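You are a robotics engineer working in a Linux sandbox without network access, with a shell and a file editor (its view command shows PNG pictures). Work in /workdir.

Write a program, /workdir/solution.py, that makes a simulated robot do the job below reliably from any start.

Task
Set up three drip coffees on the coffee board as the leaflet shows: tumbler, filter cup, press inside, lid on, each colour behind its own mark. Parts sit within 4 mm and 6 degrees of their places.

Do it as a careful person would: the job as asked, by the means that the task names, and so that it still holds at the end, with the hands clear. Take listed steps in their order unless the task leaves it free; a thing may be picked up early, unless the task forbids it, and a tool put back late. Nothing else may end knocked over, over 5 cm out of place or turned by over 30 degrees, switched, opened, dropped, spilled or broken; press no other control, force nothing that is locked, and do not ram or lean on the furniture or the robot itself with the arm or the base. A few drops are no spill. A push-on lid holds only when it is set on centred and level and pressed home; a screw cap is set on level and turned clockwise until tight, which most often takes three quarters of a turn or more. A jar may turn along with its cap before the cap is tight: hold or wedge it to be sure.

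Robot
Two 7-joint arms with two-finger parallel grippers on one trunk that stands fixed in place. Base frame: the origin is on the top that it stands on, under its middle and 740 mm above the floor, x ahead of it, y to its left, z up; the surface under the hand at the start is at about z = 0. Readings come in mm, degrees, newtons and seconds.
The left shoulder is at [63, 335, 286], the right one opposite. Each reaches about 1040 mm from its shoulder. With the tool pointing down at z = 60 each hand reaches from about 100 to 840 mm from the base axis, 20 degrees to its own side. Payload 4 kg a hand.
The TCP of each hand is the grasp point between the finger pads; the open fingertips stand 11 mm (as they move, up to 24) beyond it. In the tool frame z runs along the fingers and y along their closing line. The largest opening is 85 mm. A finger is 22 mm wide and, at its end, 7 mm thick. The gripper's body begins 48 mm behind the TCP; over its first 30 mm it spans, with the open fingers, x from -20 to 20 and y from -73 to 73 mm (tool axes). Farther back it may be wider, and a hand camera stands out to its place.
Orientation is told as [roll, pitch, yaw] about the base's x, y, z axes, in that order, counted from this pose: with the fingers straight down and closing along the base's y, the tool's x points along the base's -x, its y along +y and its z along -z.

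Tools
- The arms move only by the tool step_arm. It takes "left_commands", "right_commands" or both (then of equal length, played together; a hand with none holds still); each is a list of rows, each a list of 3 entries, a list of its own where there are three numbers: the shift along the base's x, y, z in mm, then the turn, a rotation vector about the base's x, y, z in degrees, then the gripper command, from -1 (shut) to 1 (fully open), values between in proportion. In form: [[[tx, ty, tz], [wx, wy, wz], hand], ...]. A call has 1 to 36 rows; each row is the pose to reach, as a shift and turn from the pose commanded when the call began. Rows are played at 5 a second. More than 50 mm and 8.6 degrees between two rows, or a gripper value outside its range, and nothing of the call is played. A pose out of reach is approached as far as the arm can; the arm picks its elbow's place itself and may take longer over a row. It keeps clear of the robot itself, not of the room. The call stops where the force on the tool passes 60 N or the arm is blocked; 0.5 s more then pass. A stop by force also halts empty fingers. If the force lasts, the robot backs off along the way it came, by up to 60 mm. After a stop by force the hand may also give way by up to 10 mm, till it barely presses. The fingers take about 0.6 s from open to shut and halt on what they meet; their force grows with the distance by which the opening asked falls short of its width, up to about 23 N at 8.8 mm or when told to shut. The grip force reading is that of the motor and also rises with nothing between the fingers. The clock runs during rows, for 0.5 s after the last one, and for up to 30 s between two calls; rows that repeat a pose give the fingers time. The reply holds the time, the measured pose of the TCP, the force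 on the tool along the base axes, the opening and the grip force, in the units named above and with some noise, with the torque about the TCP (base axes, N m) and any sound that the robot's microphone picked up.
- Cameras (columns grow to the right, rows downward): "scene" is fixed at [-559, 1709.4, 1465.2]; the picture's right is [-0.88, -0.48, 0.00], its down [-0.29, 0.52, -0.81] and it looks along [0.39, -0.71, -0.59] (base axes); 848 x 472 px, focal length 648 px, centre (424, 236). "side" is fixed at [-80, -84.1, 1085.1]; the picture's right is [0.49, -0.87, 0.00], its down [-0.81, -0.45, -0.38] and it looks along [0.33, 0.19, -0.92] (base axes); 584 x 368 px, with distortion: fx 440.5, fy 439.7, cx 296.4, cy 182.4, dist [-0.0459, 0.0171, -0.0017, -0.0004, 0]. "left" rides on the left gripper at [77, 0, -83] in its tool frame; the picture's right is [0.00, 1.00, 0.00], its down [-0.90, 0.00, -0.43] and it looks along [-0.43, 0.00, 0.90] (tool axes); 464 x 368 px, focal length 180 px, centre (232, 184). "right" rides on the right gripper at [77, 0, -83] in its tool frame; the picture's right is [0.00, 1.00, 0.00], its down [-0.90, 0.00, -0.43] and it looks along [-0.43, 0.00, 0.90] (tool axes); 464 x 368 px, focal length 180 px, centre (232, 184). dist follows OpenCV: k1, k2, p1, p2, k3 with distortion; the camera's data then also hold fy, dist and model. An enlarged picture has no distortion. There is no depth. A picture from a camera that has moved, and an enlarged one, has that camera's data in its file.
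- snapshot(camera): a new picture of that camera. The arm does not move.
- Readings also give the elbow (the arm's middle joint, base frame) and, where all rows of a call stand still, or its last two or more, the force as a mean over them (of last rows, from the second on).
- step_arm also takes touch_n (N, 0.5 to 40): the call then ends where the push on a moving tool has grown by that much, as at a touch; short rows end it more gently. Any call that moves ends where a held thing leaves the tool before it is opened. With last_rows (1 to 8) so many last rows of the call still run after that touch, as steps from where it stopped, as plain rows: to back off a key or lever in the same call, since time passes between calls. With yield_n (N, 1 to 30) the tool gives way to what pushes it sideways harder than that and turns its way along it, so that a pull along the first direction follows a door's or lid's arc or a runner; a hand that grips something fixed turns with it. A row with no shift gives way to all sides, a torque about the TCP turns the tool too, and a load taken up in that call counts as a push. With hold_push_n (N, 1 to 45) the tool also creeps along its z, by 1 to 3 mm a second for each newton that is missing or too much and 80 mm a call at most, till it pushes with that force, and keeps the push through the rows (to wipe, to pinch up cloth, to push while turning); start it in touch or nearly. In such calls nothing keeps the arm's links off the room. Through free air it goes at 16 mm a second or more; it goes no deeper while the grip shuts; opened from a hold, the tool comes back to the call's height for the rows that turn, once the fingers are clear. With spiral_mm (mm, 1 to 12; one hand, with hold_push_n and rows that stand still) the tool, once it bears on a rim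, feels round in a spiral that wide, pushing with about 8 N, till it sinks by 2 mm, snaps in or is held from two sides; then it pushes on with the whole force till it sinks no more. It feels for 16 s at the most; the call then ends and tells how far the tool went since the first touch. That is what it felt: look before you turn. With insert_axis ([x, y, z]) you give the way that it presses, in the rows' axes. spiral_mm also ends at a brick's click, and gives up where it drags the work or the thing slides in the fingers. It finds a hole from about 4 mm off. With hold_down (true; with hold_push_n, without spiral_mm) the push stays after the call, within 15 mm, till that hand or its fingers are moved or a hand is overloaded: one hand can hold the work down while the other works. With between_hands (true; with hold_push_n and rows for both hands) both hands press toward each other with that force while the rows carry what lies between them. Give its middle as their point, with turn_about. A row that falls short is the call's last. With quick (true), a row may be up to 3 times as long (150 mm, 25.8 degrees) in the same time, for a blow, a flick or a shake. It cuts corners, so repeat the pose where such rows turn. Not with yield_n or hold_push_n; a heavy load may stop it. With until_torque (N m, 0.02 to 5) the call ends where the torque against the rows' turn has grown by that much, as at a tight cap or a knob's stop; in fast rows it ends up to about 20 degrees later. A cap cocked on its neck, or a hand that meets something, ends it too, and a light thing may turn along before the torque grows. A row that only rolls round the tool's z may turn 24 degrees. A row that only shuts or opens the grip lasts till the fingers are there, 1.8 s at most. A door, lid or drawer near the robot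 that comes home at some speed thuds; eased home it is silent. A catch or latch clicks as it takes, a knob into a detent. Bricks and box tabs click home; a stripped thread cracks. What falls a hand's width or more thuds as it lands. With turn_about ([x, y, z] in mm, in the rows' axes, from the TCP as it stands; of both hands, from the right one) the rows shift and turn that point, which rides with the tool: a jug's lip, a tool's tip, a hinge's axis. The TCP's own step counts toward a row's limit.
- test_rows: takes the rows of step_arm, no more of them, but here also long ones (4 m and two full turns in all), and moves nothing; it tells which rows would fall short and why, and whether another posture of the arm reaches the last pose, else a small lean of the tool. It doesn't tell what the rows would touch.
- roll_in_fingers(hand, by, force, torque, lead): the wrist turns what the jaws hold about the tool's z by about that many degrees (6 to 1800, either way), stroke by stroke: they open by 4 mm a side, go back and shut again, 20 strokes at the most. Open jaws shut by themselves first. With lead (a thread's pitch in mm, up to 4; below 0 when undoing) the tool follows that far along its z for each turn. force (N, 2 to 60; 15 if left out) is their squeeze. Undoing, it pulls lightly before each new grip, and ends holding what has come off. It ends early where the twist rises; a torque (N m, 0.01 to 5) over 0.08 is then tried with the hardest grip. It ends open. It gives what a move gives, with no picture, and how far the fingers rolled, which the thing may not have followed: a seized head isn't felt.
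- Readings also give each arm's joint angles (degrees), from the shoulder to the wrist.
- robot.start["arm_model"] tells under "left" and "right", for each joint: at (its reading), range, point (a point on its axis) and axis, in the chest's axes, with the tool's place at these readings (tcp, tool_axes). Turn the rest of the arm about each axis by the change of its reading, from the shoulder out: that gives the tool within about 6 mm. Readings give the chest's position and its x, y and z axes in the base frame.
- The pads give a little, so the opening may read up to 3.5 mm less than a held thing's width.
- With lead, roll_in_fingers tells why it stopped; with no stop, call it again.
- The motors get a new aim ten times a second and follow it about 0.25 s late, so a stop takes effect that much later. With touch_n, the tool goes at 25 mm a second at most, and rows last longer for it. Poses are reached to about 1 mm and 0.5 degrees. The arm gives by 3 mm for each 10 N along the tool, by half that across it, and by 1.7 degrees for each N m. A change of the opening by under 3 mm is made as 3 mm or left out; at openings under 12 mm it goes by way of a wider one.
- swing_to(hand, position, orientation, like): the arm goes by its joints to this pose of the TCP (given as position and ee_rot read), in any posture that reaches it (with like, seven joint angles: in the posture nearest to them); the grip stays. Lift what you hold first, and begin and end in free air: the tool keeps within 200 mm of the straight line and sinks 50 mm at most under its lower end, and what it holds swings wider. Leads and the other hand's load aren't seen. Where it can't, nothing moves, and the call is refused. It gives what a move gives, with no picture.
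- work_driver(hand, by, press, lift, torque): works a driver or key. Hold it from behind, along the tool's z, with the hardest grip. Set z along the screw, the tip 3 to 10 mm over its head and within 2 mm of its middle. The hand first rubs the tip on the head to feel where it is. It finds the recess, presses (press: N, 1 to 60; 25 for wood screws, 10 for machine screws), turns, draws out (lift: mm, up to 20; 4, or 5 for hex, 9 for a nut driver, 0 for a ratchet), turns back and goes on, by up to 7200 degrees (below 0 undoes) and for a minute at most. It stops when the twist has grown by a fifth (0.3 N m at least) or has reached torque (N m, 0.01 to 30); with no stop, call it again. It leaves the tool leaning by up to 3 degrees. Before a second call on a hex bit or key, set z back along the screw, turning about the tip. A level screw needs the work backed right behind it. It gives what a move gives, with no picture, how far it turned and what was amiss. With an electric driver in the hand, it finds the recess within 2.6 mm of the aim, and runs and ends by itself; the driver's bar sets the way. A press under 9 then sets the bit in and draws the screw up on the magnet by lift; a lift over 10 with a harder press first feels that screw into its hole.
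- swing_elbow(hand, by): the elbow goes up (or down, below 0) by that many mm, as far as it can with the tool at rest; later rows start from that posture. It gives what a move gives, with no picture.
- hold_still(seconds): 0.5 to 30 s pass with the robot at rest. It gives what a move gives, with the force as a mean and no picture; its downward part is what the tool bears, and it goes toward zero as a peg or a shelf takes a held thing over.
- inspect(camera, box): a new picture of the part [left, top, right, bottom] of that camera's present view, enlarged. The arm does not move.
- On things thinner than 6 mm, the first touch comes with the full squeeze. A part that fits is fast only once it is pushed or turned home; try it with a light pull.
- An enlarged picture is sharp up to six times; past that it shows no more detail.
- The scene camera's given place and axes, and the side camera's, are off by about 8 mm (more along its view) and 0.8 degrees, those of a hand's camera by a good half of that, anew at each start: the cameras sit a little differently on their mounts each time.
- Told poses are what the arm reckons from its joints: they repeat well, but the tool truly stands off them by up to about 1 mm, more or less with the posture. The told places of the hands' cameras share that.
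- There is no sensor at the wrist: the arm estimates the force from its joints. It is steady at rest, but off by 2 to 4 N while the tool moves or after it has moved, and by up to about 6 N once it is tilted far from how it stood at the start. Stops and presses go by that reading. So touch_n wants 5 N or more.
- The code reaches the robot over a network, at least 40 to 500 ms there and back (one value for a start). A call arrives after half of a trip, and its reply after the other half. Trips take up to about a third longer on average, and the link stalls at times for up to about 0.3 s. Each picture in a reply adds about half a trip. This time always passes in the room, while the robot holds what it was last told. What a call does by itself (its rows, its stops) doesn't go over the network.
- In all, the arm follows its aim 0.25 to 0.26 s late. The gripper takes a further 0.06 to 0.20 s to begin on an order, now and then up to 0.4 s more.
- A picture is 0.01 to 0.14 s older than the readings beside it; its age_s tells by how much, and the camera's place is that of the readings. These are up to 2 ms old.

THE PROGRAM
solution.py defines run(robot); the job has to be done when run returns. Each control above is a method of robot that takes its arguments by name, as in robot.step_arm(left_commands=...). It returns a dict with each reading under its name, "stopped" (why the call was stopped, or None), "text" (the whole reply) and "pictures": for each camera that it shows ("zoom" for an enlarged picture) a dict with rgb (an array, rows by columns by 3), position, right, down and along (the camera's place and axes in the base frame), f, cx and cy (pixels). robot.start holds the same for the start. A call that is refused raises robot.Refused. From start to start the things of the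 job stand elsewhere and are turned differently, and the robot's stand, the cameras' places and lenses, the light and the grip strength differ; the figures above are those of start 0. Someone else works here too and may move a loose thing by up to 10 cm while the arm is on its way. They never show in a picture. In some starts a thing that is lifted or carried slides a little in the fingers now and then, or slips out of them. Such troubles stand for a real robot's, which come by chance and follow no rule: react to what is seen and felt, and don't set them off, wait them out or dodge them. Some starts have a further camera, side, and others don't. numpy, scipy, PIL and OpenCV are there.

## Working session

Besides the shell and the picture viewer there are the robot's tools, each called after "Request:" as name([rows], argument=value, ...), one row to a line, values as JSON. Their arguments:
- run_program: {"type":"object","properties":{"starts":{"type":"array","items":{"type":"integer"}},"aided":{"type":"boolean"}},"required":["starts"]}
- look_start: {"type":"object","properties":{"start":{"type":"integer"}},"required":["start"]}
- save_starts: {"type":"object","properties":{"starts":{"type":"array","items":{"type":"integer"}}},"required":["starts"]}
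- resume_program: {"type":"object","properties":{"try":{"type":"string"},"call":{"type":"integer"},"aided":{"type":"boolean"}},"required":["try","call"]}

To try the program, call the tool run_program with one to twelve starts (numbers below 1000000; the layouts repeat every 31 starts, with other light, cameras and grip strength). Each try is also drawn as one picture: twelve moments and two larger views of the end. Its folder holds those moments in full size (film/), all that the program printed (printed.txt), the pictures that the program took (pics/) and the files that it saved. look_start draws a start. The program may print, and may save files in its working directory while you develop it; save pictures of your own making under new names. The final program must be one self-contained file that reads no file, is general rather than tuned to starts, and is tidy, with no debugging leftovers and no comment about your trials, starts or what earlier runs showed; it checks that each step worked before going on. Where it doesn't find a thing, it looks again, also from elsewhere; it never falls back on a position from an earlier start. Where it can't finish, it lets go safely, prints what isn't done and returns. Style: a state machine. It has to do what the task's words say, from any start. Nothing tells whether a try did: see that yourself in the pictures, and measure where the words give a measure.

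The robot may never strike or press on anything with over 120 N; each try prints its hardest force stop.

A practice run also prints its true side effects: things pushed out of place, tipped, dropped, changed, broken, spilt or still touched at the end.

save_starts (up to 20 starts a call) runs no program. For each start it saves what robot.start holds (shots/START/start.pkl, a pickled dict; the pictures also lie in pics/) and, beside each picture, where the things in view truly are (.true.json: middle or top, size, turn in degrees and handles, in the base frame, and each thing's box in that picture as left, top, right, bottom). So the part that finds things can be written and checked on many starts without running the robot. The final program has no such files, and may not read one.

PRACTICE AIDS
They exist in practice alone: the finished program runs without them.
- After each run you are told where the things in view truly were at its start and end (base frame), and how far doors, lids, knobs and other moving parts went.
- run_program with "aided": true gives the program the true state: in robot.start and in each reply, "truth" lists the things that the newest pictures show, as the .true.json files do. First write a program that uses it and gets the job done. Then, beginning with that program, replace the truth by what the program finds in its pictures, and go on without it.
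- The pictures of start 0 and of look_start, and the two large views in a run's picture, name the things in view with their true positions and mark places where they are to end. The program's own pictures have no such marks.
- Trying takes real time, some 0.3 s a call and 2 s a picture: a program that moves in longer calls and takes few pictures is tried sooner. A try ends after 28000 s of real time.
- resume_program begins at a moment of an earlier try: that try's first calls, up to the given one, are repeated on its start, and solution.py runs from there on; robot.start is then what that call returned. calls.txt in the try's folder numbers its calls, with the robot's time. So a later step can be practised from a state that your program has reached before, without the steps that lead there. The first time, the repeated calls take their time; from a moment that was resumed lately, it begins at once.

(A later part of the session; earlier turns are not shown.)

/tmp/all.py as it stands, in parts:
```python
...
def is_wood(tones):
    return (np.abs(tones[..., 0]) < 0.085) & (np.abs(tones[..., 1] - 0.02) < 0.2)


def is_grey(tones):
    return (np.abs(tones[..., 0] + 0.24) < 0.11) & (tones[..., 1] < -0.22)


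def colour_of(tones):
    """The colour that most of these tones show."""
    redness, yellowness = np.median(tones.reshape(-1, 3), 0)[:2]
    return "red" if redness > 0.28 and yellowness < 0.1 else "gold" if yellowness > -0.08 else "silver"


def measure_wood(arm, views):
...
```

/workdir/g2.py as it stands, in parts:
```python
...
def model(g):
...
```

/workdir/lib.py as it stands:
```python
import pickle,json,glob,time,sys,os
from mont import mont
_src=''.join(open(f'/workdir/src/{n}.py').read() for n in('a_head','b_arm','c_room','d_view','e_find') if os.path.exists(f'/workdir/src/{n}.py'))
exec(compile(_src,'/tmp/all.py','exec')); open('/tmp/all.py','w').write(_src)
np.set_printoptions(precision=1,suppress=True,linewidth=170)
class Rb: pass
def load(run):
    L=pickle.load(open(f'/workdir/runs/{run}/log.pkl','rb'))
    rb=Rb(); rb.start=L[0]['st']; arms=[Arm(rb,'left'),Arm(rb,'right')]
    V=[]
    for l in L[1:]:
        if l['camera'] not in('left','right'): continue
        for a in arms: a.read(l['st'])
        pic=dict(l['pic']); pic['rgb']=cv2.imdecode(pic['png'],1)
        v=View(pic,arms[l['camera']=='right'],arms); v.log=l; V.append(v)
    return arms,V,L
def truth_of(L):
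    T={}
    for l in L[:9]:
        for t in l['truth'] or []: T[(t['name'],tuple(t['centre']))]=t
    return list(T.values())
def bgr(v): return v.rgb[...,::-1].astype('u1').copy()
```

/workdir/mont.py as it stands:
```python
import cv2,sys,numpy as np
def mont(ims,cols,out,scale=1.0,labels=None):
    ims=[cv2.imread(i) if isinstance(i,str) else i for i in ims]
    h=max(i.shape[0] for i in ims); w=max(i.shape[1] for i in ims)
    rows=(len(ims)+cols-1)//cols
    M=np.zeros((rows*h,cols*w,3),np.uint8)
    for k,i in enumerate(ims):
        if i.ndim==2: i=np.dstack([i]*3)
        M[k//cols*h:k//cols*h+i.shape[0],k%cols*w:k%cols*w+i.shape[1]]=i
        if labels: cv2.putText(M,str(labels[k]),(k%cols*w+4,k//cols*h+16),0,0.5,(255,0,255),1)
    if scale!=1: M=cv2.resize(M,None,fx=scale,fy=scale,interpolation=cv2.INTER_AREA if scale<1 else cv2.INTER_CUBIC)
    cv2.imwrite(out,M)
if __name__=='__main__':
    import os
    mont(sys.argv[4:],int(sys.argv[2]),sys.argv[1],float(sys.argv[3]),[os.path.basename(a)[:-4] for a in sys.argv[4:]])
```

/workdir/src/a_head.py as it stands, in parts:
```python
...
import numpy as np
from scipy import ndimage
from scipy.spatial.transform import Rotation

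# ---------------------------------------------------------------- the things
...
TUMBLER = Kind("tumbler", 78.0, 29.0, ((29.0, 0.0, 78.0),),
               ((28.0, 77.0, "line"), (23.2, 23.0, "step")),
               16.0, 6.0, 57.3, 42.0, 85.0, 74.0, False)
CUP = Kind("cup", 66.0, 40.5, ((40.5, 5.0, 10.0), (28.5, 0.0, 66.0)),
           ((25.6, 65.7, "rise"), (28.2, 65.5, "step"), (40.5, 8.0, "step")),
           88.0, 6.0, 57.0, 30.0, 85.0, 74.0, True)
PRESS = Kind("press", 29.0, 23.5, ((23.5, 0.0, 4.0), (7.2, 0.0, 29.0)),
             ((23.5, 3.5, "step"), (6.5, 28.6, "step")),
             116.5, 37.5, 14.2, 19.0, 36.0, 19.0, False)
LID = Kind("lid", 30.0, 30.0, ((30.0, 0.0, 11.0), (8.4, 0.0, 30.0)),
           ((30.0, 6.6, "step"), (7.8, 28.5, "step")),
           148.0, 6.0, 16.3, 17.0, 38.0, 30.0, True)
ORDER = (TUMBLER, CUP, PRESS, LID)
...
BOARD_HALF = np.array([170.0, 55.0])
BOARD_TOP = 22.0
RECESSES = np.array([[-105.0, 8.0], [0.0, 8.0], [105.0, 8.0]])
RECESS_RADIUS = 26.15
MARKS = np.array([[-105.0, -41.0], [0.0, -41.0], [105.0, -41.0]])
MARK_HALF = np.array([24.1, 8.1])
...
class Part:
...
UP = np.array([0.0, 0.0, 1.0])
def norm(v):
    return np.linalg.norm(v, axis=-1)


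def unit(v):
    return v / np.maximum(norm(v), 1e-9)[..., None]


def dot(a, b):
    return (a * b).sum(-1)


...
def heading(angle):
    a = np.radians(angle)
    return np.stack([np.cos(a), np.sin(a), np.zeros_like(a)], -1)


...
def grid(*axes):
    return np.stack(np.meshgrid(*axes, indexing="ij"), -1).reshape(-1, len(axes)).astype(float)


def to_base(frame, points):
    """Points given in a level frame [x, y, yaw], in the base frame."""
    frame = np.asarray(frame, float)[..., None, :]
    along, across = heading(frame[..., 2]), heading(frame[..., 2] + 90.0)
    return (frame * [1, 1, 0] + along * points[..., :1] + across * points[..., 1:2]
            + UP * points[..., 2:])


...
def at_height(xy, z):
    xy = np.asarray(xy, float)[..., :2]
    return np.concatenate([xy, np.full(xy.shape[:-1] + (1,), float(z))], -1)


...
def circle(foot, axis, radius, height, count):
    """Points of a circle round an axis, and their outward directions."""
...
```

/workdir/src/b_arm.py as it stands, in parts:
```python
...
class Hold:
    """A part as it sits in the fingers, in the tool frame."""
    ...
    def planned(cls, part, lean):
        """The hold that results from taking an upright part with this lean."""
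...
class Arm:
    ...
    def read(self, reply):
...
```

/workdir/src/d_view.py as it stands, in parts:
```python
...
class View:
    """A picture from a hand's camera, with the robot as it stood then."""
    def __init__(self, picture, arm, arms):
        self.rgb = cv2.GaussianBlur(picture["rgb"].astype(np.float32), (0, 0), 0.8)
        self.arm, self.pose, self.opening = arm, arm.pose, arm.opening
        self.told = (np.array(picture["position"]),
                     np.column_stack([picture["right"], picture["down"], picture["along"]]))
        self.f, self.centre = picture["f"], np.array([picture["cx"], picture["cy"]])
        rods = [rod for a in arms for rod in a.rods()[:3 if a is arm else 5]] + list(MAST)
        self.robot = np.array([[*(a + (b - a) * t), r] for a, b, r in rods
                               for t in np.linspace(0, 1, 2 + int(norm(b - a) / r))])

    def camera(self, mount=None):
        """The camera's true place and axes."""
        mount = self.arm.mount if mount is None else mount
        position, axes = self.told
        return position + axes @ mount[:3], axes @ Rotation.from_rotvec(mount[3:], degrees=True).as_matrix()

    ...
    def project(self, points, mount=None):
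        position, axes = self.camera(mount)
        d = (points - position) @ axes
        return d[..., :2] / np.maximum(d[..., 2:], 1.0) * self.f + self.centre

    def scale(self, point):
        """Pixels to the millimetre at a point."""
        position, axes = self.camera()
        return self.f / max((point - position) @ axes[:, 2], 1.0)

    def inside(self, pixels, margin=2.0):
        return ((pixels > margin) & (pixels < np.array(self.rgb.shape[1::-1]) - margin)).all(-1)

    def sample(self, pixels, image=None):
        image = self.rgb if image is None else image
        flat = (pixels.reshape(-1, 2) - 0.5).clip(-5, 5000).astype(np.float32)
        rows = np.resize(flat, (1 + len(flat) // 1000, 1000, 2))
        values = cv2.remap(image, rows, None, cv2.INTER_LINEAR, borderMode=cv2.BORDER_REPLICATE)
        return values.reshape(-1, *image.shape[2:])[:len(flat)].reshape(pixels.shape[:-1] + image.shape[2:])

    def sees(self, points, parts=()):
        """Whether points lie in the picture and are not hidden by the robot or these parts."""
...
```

```bash
cd /workdir && cat > src/f_fit.py <<'E'
# ------------------------------------------------------ measuring by outlines


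def contrast(view, points, normals, looks):
    """How clearly the picture shows an edge of the given look at each point."""
    pixel = 1.0 / view.scale(points.reshape(-1, 3).mean(0))
    gap = np.where(looks == "line", max(1.7, 1.6 * pixel), max(0.5, pixel))[:, None] * normals
    inner, middle, outer = (view.sample(view.project(points + k * gap)) for k in (-1, 0, 1))
    return np.select([looks == "line", looks == "rise"],
                     [3.0 * (middle - np.maximum(inner, outer))[..., 2], 1.5 * (outer - inner).max(-1)],
                     norm(outer - inner)) / (middle.max(-1) + 60.0)


def edges(view, points, normals, looks, reach):
    """The pixels of the clearest edge within reach of each point, and which are clear."""
    offsets = np.linspace(-reach, reach, 2 * int(reach / 0.2) + 1)
    profile = ndimage.gaussian_filter1d(
        contrast(view, points + offsets[:, None, None] * normals, normals, looks), 1.0, axis=0)
    peaks = (profile[1:-1] >= profile[:-2]) & (profile[1:-1] > profile[2:])
    nearness = 1 - 0.5 * (offsets[1:-1, None] / reach) ** 2
    best, each = np.where(peaks, profile[1:-1] * nearness, -1).argmax(0) + 1, np.arange(len(points))
    before, top, after = (profile[best + k, each] for k in (-1, 0, 1))
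    shift = offsets[best] + (offsets[1] - offsets[0]) * 0.5 * np.clip(
        (before - after) / np.minimum(before - 2 * top + after, -1e-9), -1, 1)
    return view.project(points + shift[:, None] * normals), peaks.any(0) & (top > 0.06)


def fit(views, model, start, spread, reaches, hiders=lambda x: ()):
    """Fit a model to the edges in the views.

    The model gives points, outward normals, tangents, looks and the camera's mount for its
    parameters, which are expected within spread of their start.  Returns the parameters and,
    for each view and point, whether it lies on an edge (not a number where it is hidden).
    """
    x = np.array(start, float)
    for reach in reaches:
        points, normals, tangents, looks, mount = model(x)
        found = []
        for view in views:
            view.mount = view.mount if mount is None else mount
            seen = view.sees(points, hiders(x)) & view.inside(view.project(points), 6.0)
            pixels, clear = edges(view, points, normals, looks, reach)
            along = unit(view.project(points + 0.1 * tangents) - view.project(points))
            found.append((view, seen, seen & clear, pixels, along[:, ::-1] * [1, -1] / view.scale(points.mean(0))))

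        def misses(x):
            points, *_, mount = model(x)
            return [dot(view.project(points, mount) - pixels, across) for view, _, _, pixels, across in found]

        def residuals(x):
            miss = np.concatenate([m[good] for m, (_, _, good, _, _) in zip(misses(x), found)]) / (0.12 * reach)
            return np.concatenate([np.sign(miss) * np.sqrt(np.log1p(miss ** 2)), (x - start) / spread])

        x = least_squares(residuals, x, x_scale=spread, max_nfev=25).x
    return x, np.array([np.where(seen, good & (np.abs(miss) < 0.6), np.nan)
                        for miss, (_, seen, good, _, _) in zip(misses(x), found)])


def support(hits):
    """The share of the visible outline that lies on edges; small if little of it is visible."""
    return float(np.nansum(hits) / max(np.isfinite(hits).sum(), 25))


def board_outline():
    """Points on the edges of the board's top, its marks and its recesses, with their normals."""
    points, normals = [], []
    for middle, half, counts in [(np.zeros(2), BOARD_HALF, (24, 10))] + [(m, MARK_HALF, (12, 5)) for m in MARKS]:
        for axis, side in itertools.product((0, 1), (-1, 1)):
            normal = side * np.eye(2)[1 - axis]
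            for share in np.linspace(-0.85, 0.85, counts[axis]):
                points.append(middle + half * (normal + share * np.eye(2)[axis]))
                normals.append(normal)
    for middle, angle in itertools.product(RECESSES, np.arange(0.0, 360.0, 10.0)):
        normals.append(heading(angle)[:2])
        points.append(middle + RECESS_RADIUS * normals[-1])
    return at_height(points, BOARD_TOP), at_height(normals, 0.0)


BOARD_POINTS, BOARD_NORMALS = board_outline()


def board_model(frame, mount=None):
    normals = to_base([0.0, 0.0, frame[2]], BOARD_NORMALS)
    return to_base(frame, BOARD_POINTS), normals, np.cross(UP, normals), np.full(len(normals), "step"), mount


def snap_board(view, frame, reach, hiders=()):
    """The frame near this one at which most of the board's outline lies on edges."""
    seen = view.sees(to_base(frame, BOARD_POINTS), hiders)
    for step in (reach / 8, reach / 24):
        frames = frame + grid(np.arange(-8, 9), np.arange(-8, 9), np.arange(-4, 5)) * step * [1, 1, 0.4]
        normals = to_base(frames * [0, 0, 1], BOARD_NORMALS[seen])
        clear = contrast(view, to_base(frames, BOARD_POINTS[seen]), normals, np.full(seen.sum(), "step"))
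        frame = frames[np.minimum(clear, 0.3).sum(-1).argmax()]
    return frame


def measure_board(view, frame, hiders=()):
    """The board's frame in one view, and how well it is borne out."""
    frame, hits = fit([view], board_model, snap_board(view, frame, 12.0, hiders), np.array([5.0, 5.0, 2.0]),
                      (2.5, 1.5), lambda x: hiders)
    return frame, support(hits) if np.isfinite(hits).sum() > 60 else 0.0


def calibrate(views, frame):
    """The camera's mount and the board's frame from several views of the board."""
    spread = np.array([8.0, 8.0, 8.0, 0.8, 0.8, 0.8, 20.0, 20.0, 5.0])
    x = np.r_[np.zeros(6), frame]
    frames = [snap_board(view, frame, 24.0) for view in views]
    targets = [view.project(to_base(f, BOARD_POINTS[::9])) for view, f in zip(views, frames)]

    def misses(y):
        points = to_base(y[6:], BOARD_POINTS[::9])
        return np.concatenate([((view.project(points, y[:6]) - target) / view.scale(points[0]))[view.inside(target)]
                               .ravel() for view, target in zip(views, targets)] + [(y - x) / spread])

    x = least_squares(misses, x, loss="soft_l1").x
    x, hits = fit(views, lambda y: board_model(y[6:], y[:6]), x, spread, (7.0, 5.0, 3.0, 2.0, 1.5))
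    return x[:6], x[6:], [support(h) for h in hits]


def part_model(kind, foot, axis):
    counts = [72 if radius > 10 else 24 for radius, _, _ in kind.rings]
    rings = [circle(foot, axis, radius, height, n) for (radius, height, _), n in zip(kind.rings, counts)]
    points, normals = (np.concatenate(np.broadcast_arrays(*[r[i][..., :1, :] for r in rings])[:0] + [r[i] for r in rings], -2)
                       for i in (0, 1))
    tangents = np.cross(np.asarray(axis)[..., None, :], normals)
    return points, normals, tangents, np.repeat([look for _, _, look in kind.rings], counts), None


def measure_part(view, kind, place, offsets, spread, hiders=()):
    """Find a part whose foot and axis are place(x), searching x among the offsets first.

    Returns x and how well it is borne out.
    """
    def opaque(x):
        return [p for p in (*hiders, Part(kind, None, *place(x))) if p.kind is not TUMBLER]

    points, normals, _, looks, _ = part_model(kind, *place(offsets))
    seen = view.sees(part_model(kind, *place(offsets.mean(0)))[0], opaque(offsets.mean(0))[-1:] if kind is not TUMBLER else ())
    if seen.sum() < 20:
        return offsets.mean(0), 0.0
    normals = np.broadcast_to(normals, points.shape)
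    clear = contrast(view, points[:, seen], normals[:, seen], looks[seen])
    best = offsets[np.clip(clear, 0.0, 0.3).sum(-1).argmax()]
    x, hits = fit([view], lambda x: part_model(kind, *place(x)), best, spread, (2.0, 1.2, 1.0), opaque)
    return x, support(hits)


def locate(view, kind, guess, reach, hiders=()):
    """An upright part of this kind near a foot, and how well it is borne out."""
    steps = np.arange(-reach, reach + 0.1, 1.0 if reach < 25 else 1.5)
    x, score = measure_part(view, kind, lambda x: (guess + at_height(x, 0.0), UP), grid(steps, steps),
                            np.array([3.0, 3.0]), hiders)
    part = Part(kind, None, guess + at_height(x, 0.0))
    part.colour = part_colour(view, part)
    return part, score


def patch(view, part, radii, height):
    """The tones on circles round a part's axis, where they can be seen."""
    points = np.concatenate([circle(part.foot, part.axis, r, height, 24)[0] for r in radii])
    seen = view.sees(points, [part] if part.kind is not TUMBLER else ())
    return view.sample(view.project(points[seen] if seen.any() else points), view.tones)


def part_colour(view, part):
    if not part.kind.coloured:
        return None
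    return colour_of(patch(view, part, (33, 36, 38), 10.1) if part.kind is CUP else patch(view, part, (16, 21, 26), 11.1))


def likeness(view, part):
    """How far the tones inside a part's outline are those of its kind, from 0 to 1."""
    if part.kind is TUMBLER:
        milk = patch(view, part, (5, 11, 17), 23.0)
        return np.mean((milk[:, 0] < -0.1) & (milk[:, 1] > -0.34) & (milk[:, 2] > -0.35))
    if part.kind is CUP:
        return np.mean(patch(view, part, (8, 15, 21), 66.1)[:, 2] < -0.55)
    disc = patch(view, part, (13, 17, 21), 4.1 if part.kind is PRESS else 11.1)
    knob = patch(view, part, (1, 3, 5), 30.1)
    dark = np.mean((knob[:, 2] < -0.55) & (knob[:, 0] < 0.3))
    if part.kind is PRESS:
        return min(np.mean(is_grey(disc) & (disc[:, 2] > -0.5)), 1 - dark)
    return min(np.mean(~is_wood(disc) & (disc[:, 2] + disc[:, 0].clip(0) > -0.55)), dark)


def identify(view, guess, reach, kinds=ORDER, hiders=()):
    """The upright part that stands near a place on the table, or None."""
    found = [(score * likeness(view, part), part)
             for part, score in (locate(view, kind, at_height(guess, 0.0), reach, hiders) for kind in kinds)]
    score, part = max(found, key=lambda f: f[0])
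    return part if score > 0.33 else None


def measure_hold(view, hold):
    """How a part sits in the fingers now, and how well that is borne out."""
    tcp, axes = view.tool
    kind = hold.part.kind

    def in_tool(x):
        lean = np.radians(hold.lean + x[..., 3:])
        axis = np.sin(lean) * [1, 0, 0] - np.cos(lean) * UP
        return (hold.foot + kind.pinch * hold.axis) * [1, 0, 1] + x[..., :3] - kind.pinch * axis, axis

    def place(x):
        foot, axis = in_tool(x)
        return tcp + foot @ axes.T, axis @ axes.T

    offsets = grid(np.arange(-7, 7.1, 1.0), [0], np.arange(-4.5, 14, 1.5), np.arange(-12, 12.1, 3.0))
    x, score = measure_part(view, kind, place, offsets, np.array([2.0, 0.4, 2.0, 2.0]))
    return Hold(hold.part, *in_tool(x)), score


def measure_seat(view, part, hiders=()):
    """A part in its stack with its height and tilt left free, and how well it is borne out."""
    def place(x):
        return part.foot + x[..., :3], unit(UP + np.radians(at_height(x[..., 3:], 0.0)))

    offsets = grid(np.arange(-6, 6.1), np.arange(-6, 6.1), [0, 3, 6], [-6, 0, 6], [-6, 0, 6])
    x, score = measure_part(view, part.kind, place, offsets, np.array([3.0, 3.0, 1.5, 2.0, 2.0]), hiders)
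    return Part(part.kind, part.colour, *place(x), part.slot), score


E
python - <<'E'
p='/workdir/src/f_fit.py'; s=open(p).read()
s=s.replace('''    points, normals = (np.concatenate(np.broadcast_arrays(*[r[i][..., :1, :] for r in rings])[:0] + [r[i] for r in rings], -2)
                       for i in (0, 1))
''','''    points, normals = (np.concatenate(column, -2) for column in zip(*rings))
''')
open(p,'w').write(s)
p='/workdir/src/d_view.py'; s=open(p).read()
s=s.replace("self.arm, self.pose, self.opening = arm, arm.pose, arm.opening","self.arm, self.mount, self.opening = arm, arm.mount, arm.opening")
s=s.replace("mount = self.arm.mount if mount is None else mount","mount = self.mount if mount is None else mount")
s=s.replace('''        self.rgb = cv2.GaussianBlur(''','''        self.rgb = cv2.GaussianBlur(''')
open(p,'w').write(s)
p='/workdir/src/a_head.py'; s=open(p).read()
s=s.replace("from scipy import ndimage\n","from scipy import ndimage\nfrom scipy.optimize import least_squares\n")
open(p,'w').write(s)
p='/workdir/lib.py'; s=open(p).read()
s=s.replace("'e_find')","'e_find','f_fit')")
s+='''
def draw(v,P,col=(255,0,255),im=None,hide=()):
    im=bgr(v) if im is None else im
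    ok=v.sees(P,hide)
    for u in v.project(P[ok]): cv2.circle(im,tuple(np.int32((u-.5)*16)),8,col,-1,cv2.LINE_AA,4)
    return im
'''
open(p,'w').write(s)
E
cat > dbg.py <<'E'
from lib import *
np.set_printoptions(precision=2)
arms,V0,_=load('008_start0')
for a in arms: measure_wood(a,V0)
def old(run):
    L=pickle.load(open(f'runs/{run}/log.pkl','rb')); V=[]
    for l in L:
        c=l['tag'].split(':')[1]
        if c not in('left','right'): V.append(None); continue
        for a in arms: a.read(l['st'])
        v=View(l['pic'],arms[c=='right'],arms); v.log=l; V.append(v)
    return V
V=old('006_start0'); W=old('005_start0')
for a,vs in((arms[0],V[:4]),(arms[1],V[4:8])):
    t0=time.time(); m,b,h=calibrate(vs,np.array([312,120,27.5])); print(m,b,np.array(h),time.time()-t0); a.mount=m
for v in V+W:
    if v: v.mount=v.arm.mount
ims=[]
for v,g in((V[11],(373,-75)),(V[12],(132,-98)),(V[13],(367,338)),(V[14],(216,350)),(W[11],(309,473)),(W[21],(367,338)),(W[29],(373,-75)),(W[35],(353,-215))):
    t0=time.time(); r=[locate(v,k,at_height(np.array(g)+[12,-15],0),45) for k in ORDER]
    print(v.log['tag'],[(p.name,p.foot[:2]-g,round(s,2),round(likeness(v,p),2)) for p,s in r],round(time.time()-t0,1))
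    p=max(r,key=lambda x:x[1]*likeness(v,x[0]))[0]; ims.append(draw(v,part_model(p.kind,p.foot,p.axis)[0],hide=[p] if p.kind is not TUMBLER else ()))
for v,k in((W[22],TUMBLER),(W[23],TUMBLER),(W[30],CUP),(W[31],CUP),(V[21],CUP),(V[22],CUP),(W[13],PRESS),(W[14],PRESS),(V[26],PRESS),(V[27],PRESS),(V[31],LID),(W[36],LID)):
    h0=Hold.planned(Part(k,None,np.zeros(3)),0); t0=time.time(); h,s=measure_hold(v,h0); tcp,A=v.tool
    tr=min([t for t in v.log['truth'] if k.name in t['name']],key=lambda t:norm(t['centre']-tcp))
    print(v.log['tag'],h0.foot,h.foot,round(h.lean,1),round(s,2),'err',tcp+A@(h.foot+h.axis*k.height/2)-tr['centre'],tr['tilt'],round(time.time()-t0,1))
    p=Part(k,None,tcp+A@h.foot,A@h.axis); ims.append(draw(v,part_model(k,p.foot,p.axis)[0],hide=[p] if k is not TUMBLER else ()))
mont(ims,4,'v/a.png',0.95)
E
python dbg.py
```

```text
[ 4.13 -4.95  8.4   0.31 -0.06  0.38] [310.16 126.97  26.22] [0.81 0.71 0.92 0.86] 2.9302945137023926
[-5.02 -2.22 -4.36 -0.13 -0.32 -0.11] [309.66 126.98  26.65] [0.93 0.9  0.98 0.98] 2.3191192150115967
cup:left [('tumbler', array([ 18.12, -46.66]), 0.1, np.float64(0.0)), ('red cup', array([ 1.22, -1.24]), 0.35, np.float64(0.86)), ('press', array([16.4 , 19.35]), 0.12, np.float64(0.0)), ('red lid', array([-6.83, 20.23]), 0.33, np.float64(0.0))] 0.8
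lid:left [('tumbler', array([ 54.89, -62.13]), 0.61, np.float64(0.12)), ('gold cup', array([-0.45, -5.77]), 0.31, np.float64(0.17)), ('press', array([12.16, 17.48]), 0.42, np.float64(0.0)), ('gold lid', array([-0.13,  0.42]), 0.82, np.float64(0.0))] 0.5
tumbler:right [('tumbler', array([-1.61, -3.26]), 0.69, np.float64(1.0)), ('gold cup', array([ 42.75, -36.88]), 0.15, np.float64(0.04)), ('press', array([ 4.31, 12.87]), 0.33, np.float64(0.0)), ('silver lid', array([6.74, 8.99]), 0.33, np.float64(0.0))] 0.7
press:right [('tumbler', array([ 19.65, -60.  ]), 0.44, np.float64(0.57)), ('gold cup', array([-10.17, -10.  ]), 0.31, np.float64(0.04)), ('press', array([-0.  , -0.14]), 0.91, np.float64(1.0)), ('gold lid', array([ 1.42, -9.6 ]), 0.42, np.float64(0.0))] 0.6
press:left [('tumbler', array([3.44, 6.75]), 0.24, np.float64(0.33)), ('gold cup', array([ -8.77, -12.67]), 0.14, np.float64(0.0)), ('press', array([1.74, 0.03]), 0.99, np.float64(1.0)), ('silver lid', array([ 8.67, -0.02]), 0.2, np.float64(0.01))] 0.8
tumbler:left [('tumbler', array([0.9 , 0.72]), 0.85, np.float64(0.94)), ('gold cup', array([ 4.  , -7.34]), 0.26, np.float64(0.0)), ('press', array([1.29, 2.67]), 0.35, np.float64(0.09)), ('silver lid', array([ 4.28, -2.49]), 0.26, np.float64(0.0))] 1.1
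cup:right [('tumbler', array([6.15, 1.28]), 0.19, np.float64(0.0)), ('red cup', array([-0.19, -0.54]), 0.82, np.float64(1.0)), ('press', array([ -1.85, -18.93]), 0.21, np.float64(0.0)), ('red lid', array([  5.98, -10.37]), 0.31, np.float64(0.68))] 1.3
lid:right [('tumbler', array([13.31,  0.21]), 0.21, np.float64(0.0)), ('gold cup', array([22.61, -2.49]), 0.15, np.float64(0.67)), ('press', array([6.64, 0.32]), 0.27, np.float64(0.0)), ('red lid', array([ 0.04, -0.19]), 0.79, np.float64(0.51))] 1.2
tumblerheld:left [ 0.   0.  61.6] [ 2.83 -0.12 56.99] -0.6 0.58 err [1.25 1.91 1.25] 0 0.2
tumblerheld:left [ 0.   0.  61.6] [ 2.85 -0.05 57.01] -0.6 0.64 err [1.29 1.32 1.58] 0 0.2
cupheld:right [ 0.    0.   49.66] [-0.86 -0.13 49.41] -0.0 0.71 err [-1.58 -0.09 -1.12] 0 0.3
cupheld:right [ 0.    0.   49.66] [-0.1  -0.16 49.07] -0.4 0.77 err [-0.75  0.24 -1.18] 0 0.2
cupheld:right [ 0.    0.   49.66] [-0.17 -0.45 49.8 ] -0.4 0.96 err [-0.27  0.07  0.35] 0 0.2
cupover:right [ 0.    0.   49.66] [ 0.16 -0.42 49.72] -0.6 0.88 err [-0.6   0.03 -0.04] 0 0.2
pressheld:left [ 0.    0.   43.43] [-3.28 -0.6  39.06] -8.4 0.67 err [ 0.53 -4.71 -9.71] 0 0.1
pressheld:left [ 0.    0.   43.43] [-3.11 -0.05 39.7 ] -10.2 0.8 err [  0.8   -5.76 -10.79] 1 0.1
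pressheld:left [ 0.    0.   43.43] [-0.1   0.42 47.57] -5.2 0.93 err [ 1.05 -1.09 -2.42] 1 0.1
pressover:left [ 0.    0.   43.43] [-0.25  0.47 47.03] -3.9 0.96 err [-0.4  -0.81 -1.82] 0 0.1
lidheld:right [ 0.    0.   41.39] [-0.24 -0.3  41.29] 1.7 0.89 err [-0.33 -0.79  1.38] 0 0.1
lidheld:right [ 0.    0.   41.39] [-0.98 -0.19 36.74] 1.1 0.87 err [ 0.37 -0.3   0.7 ] 0 0.1
```

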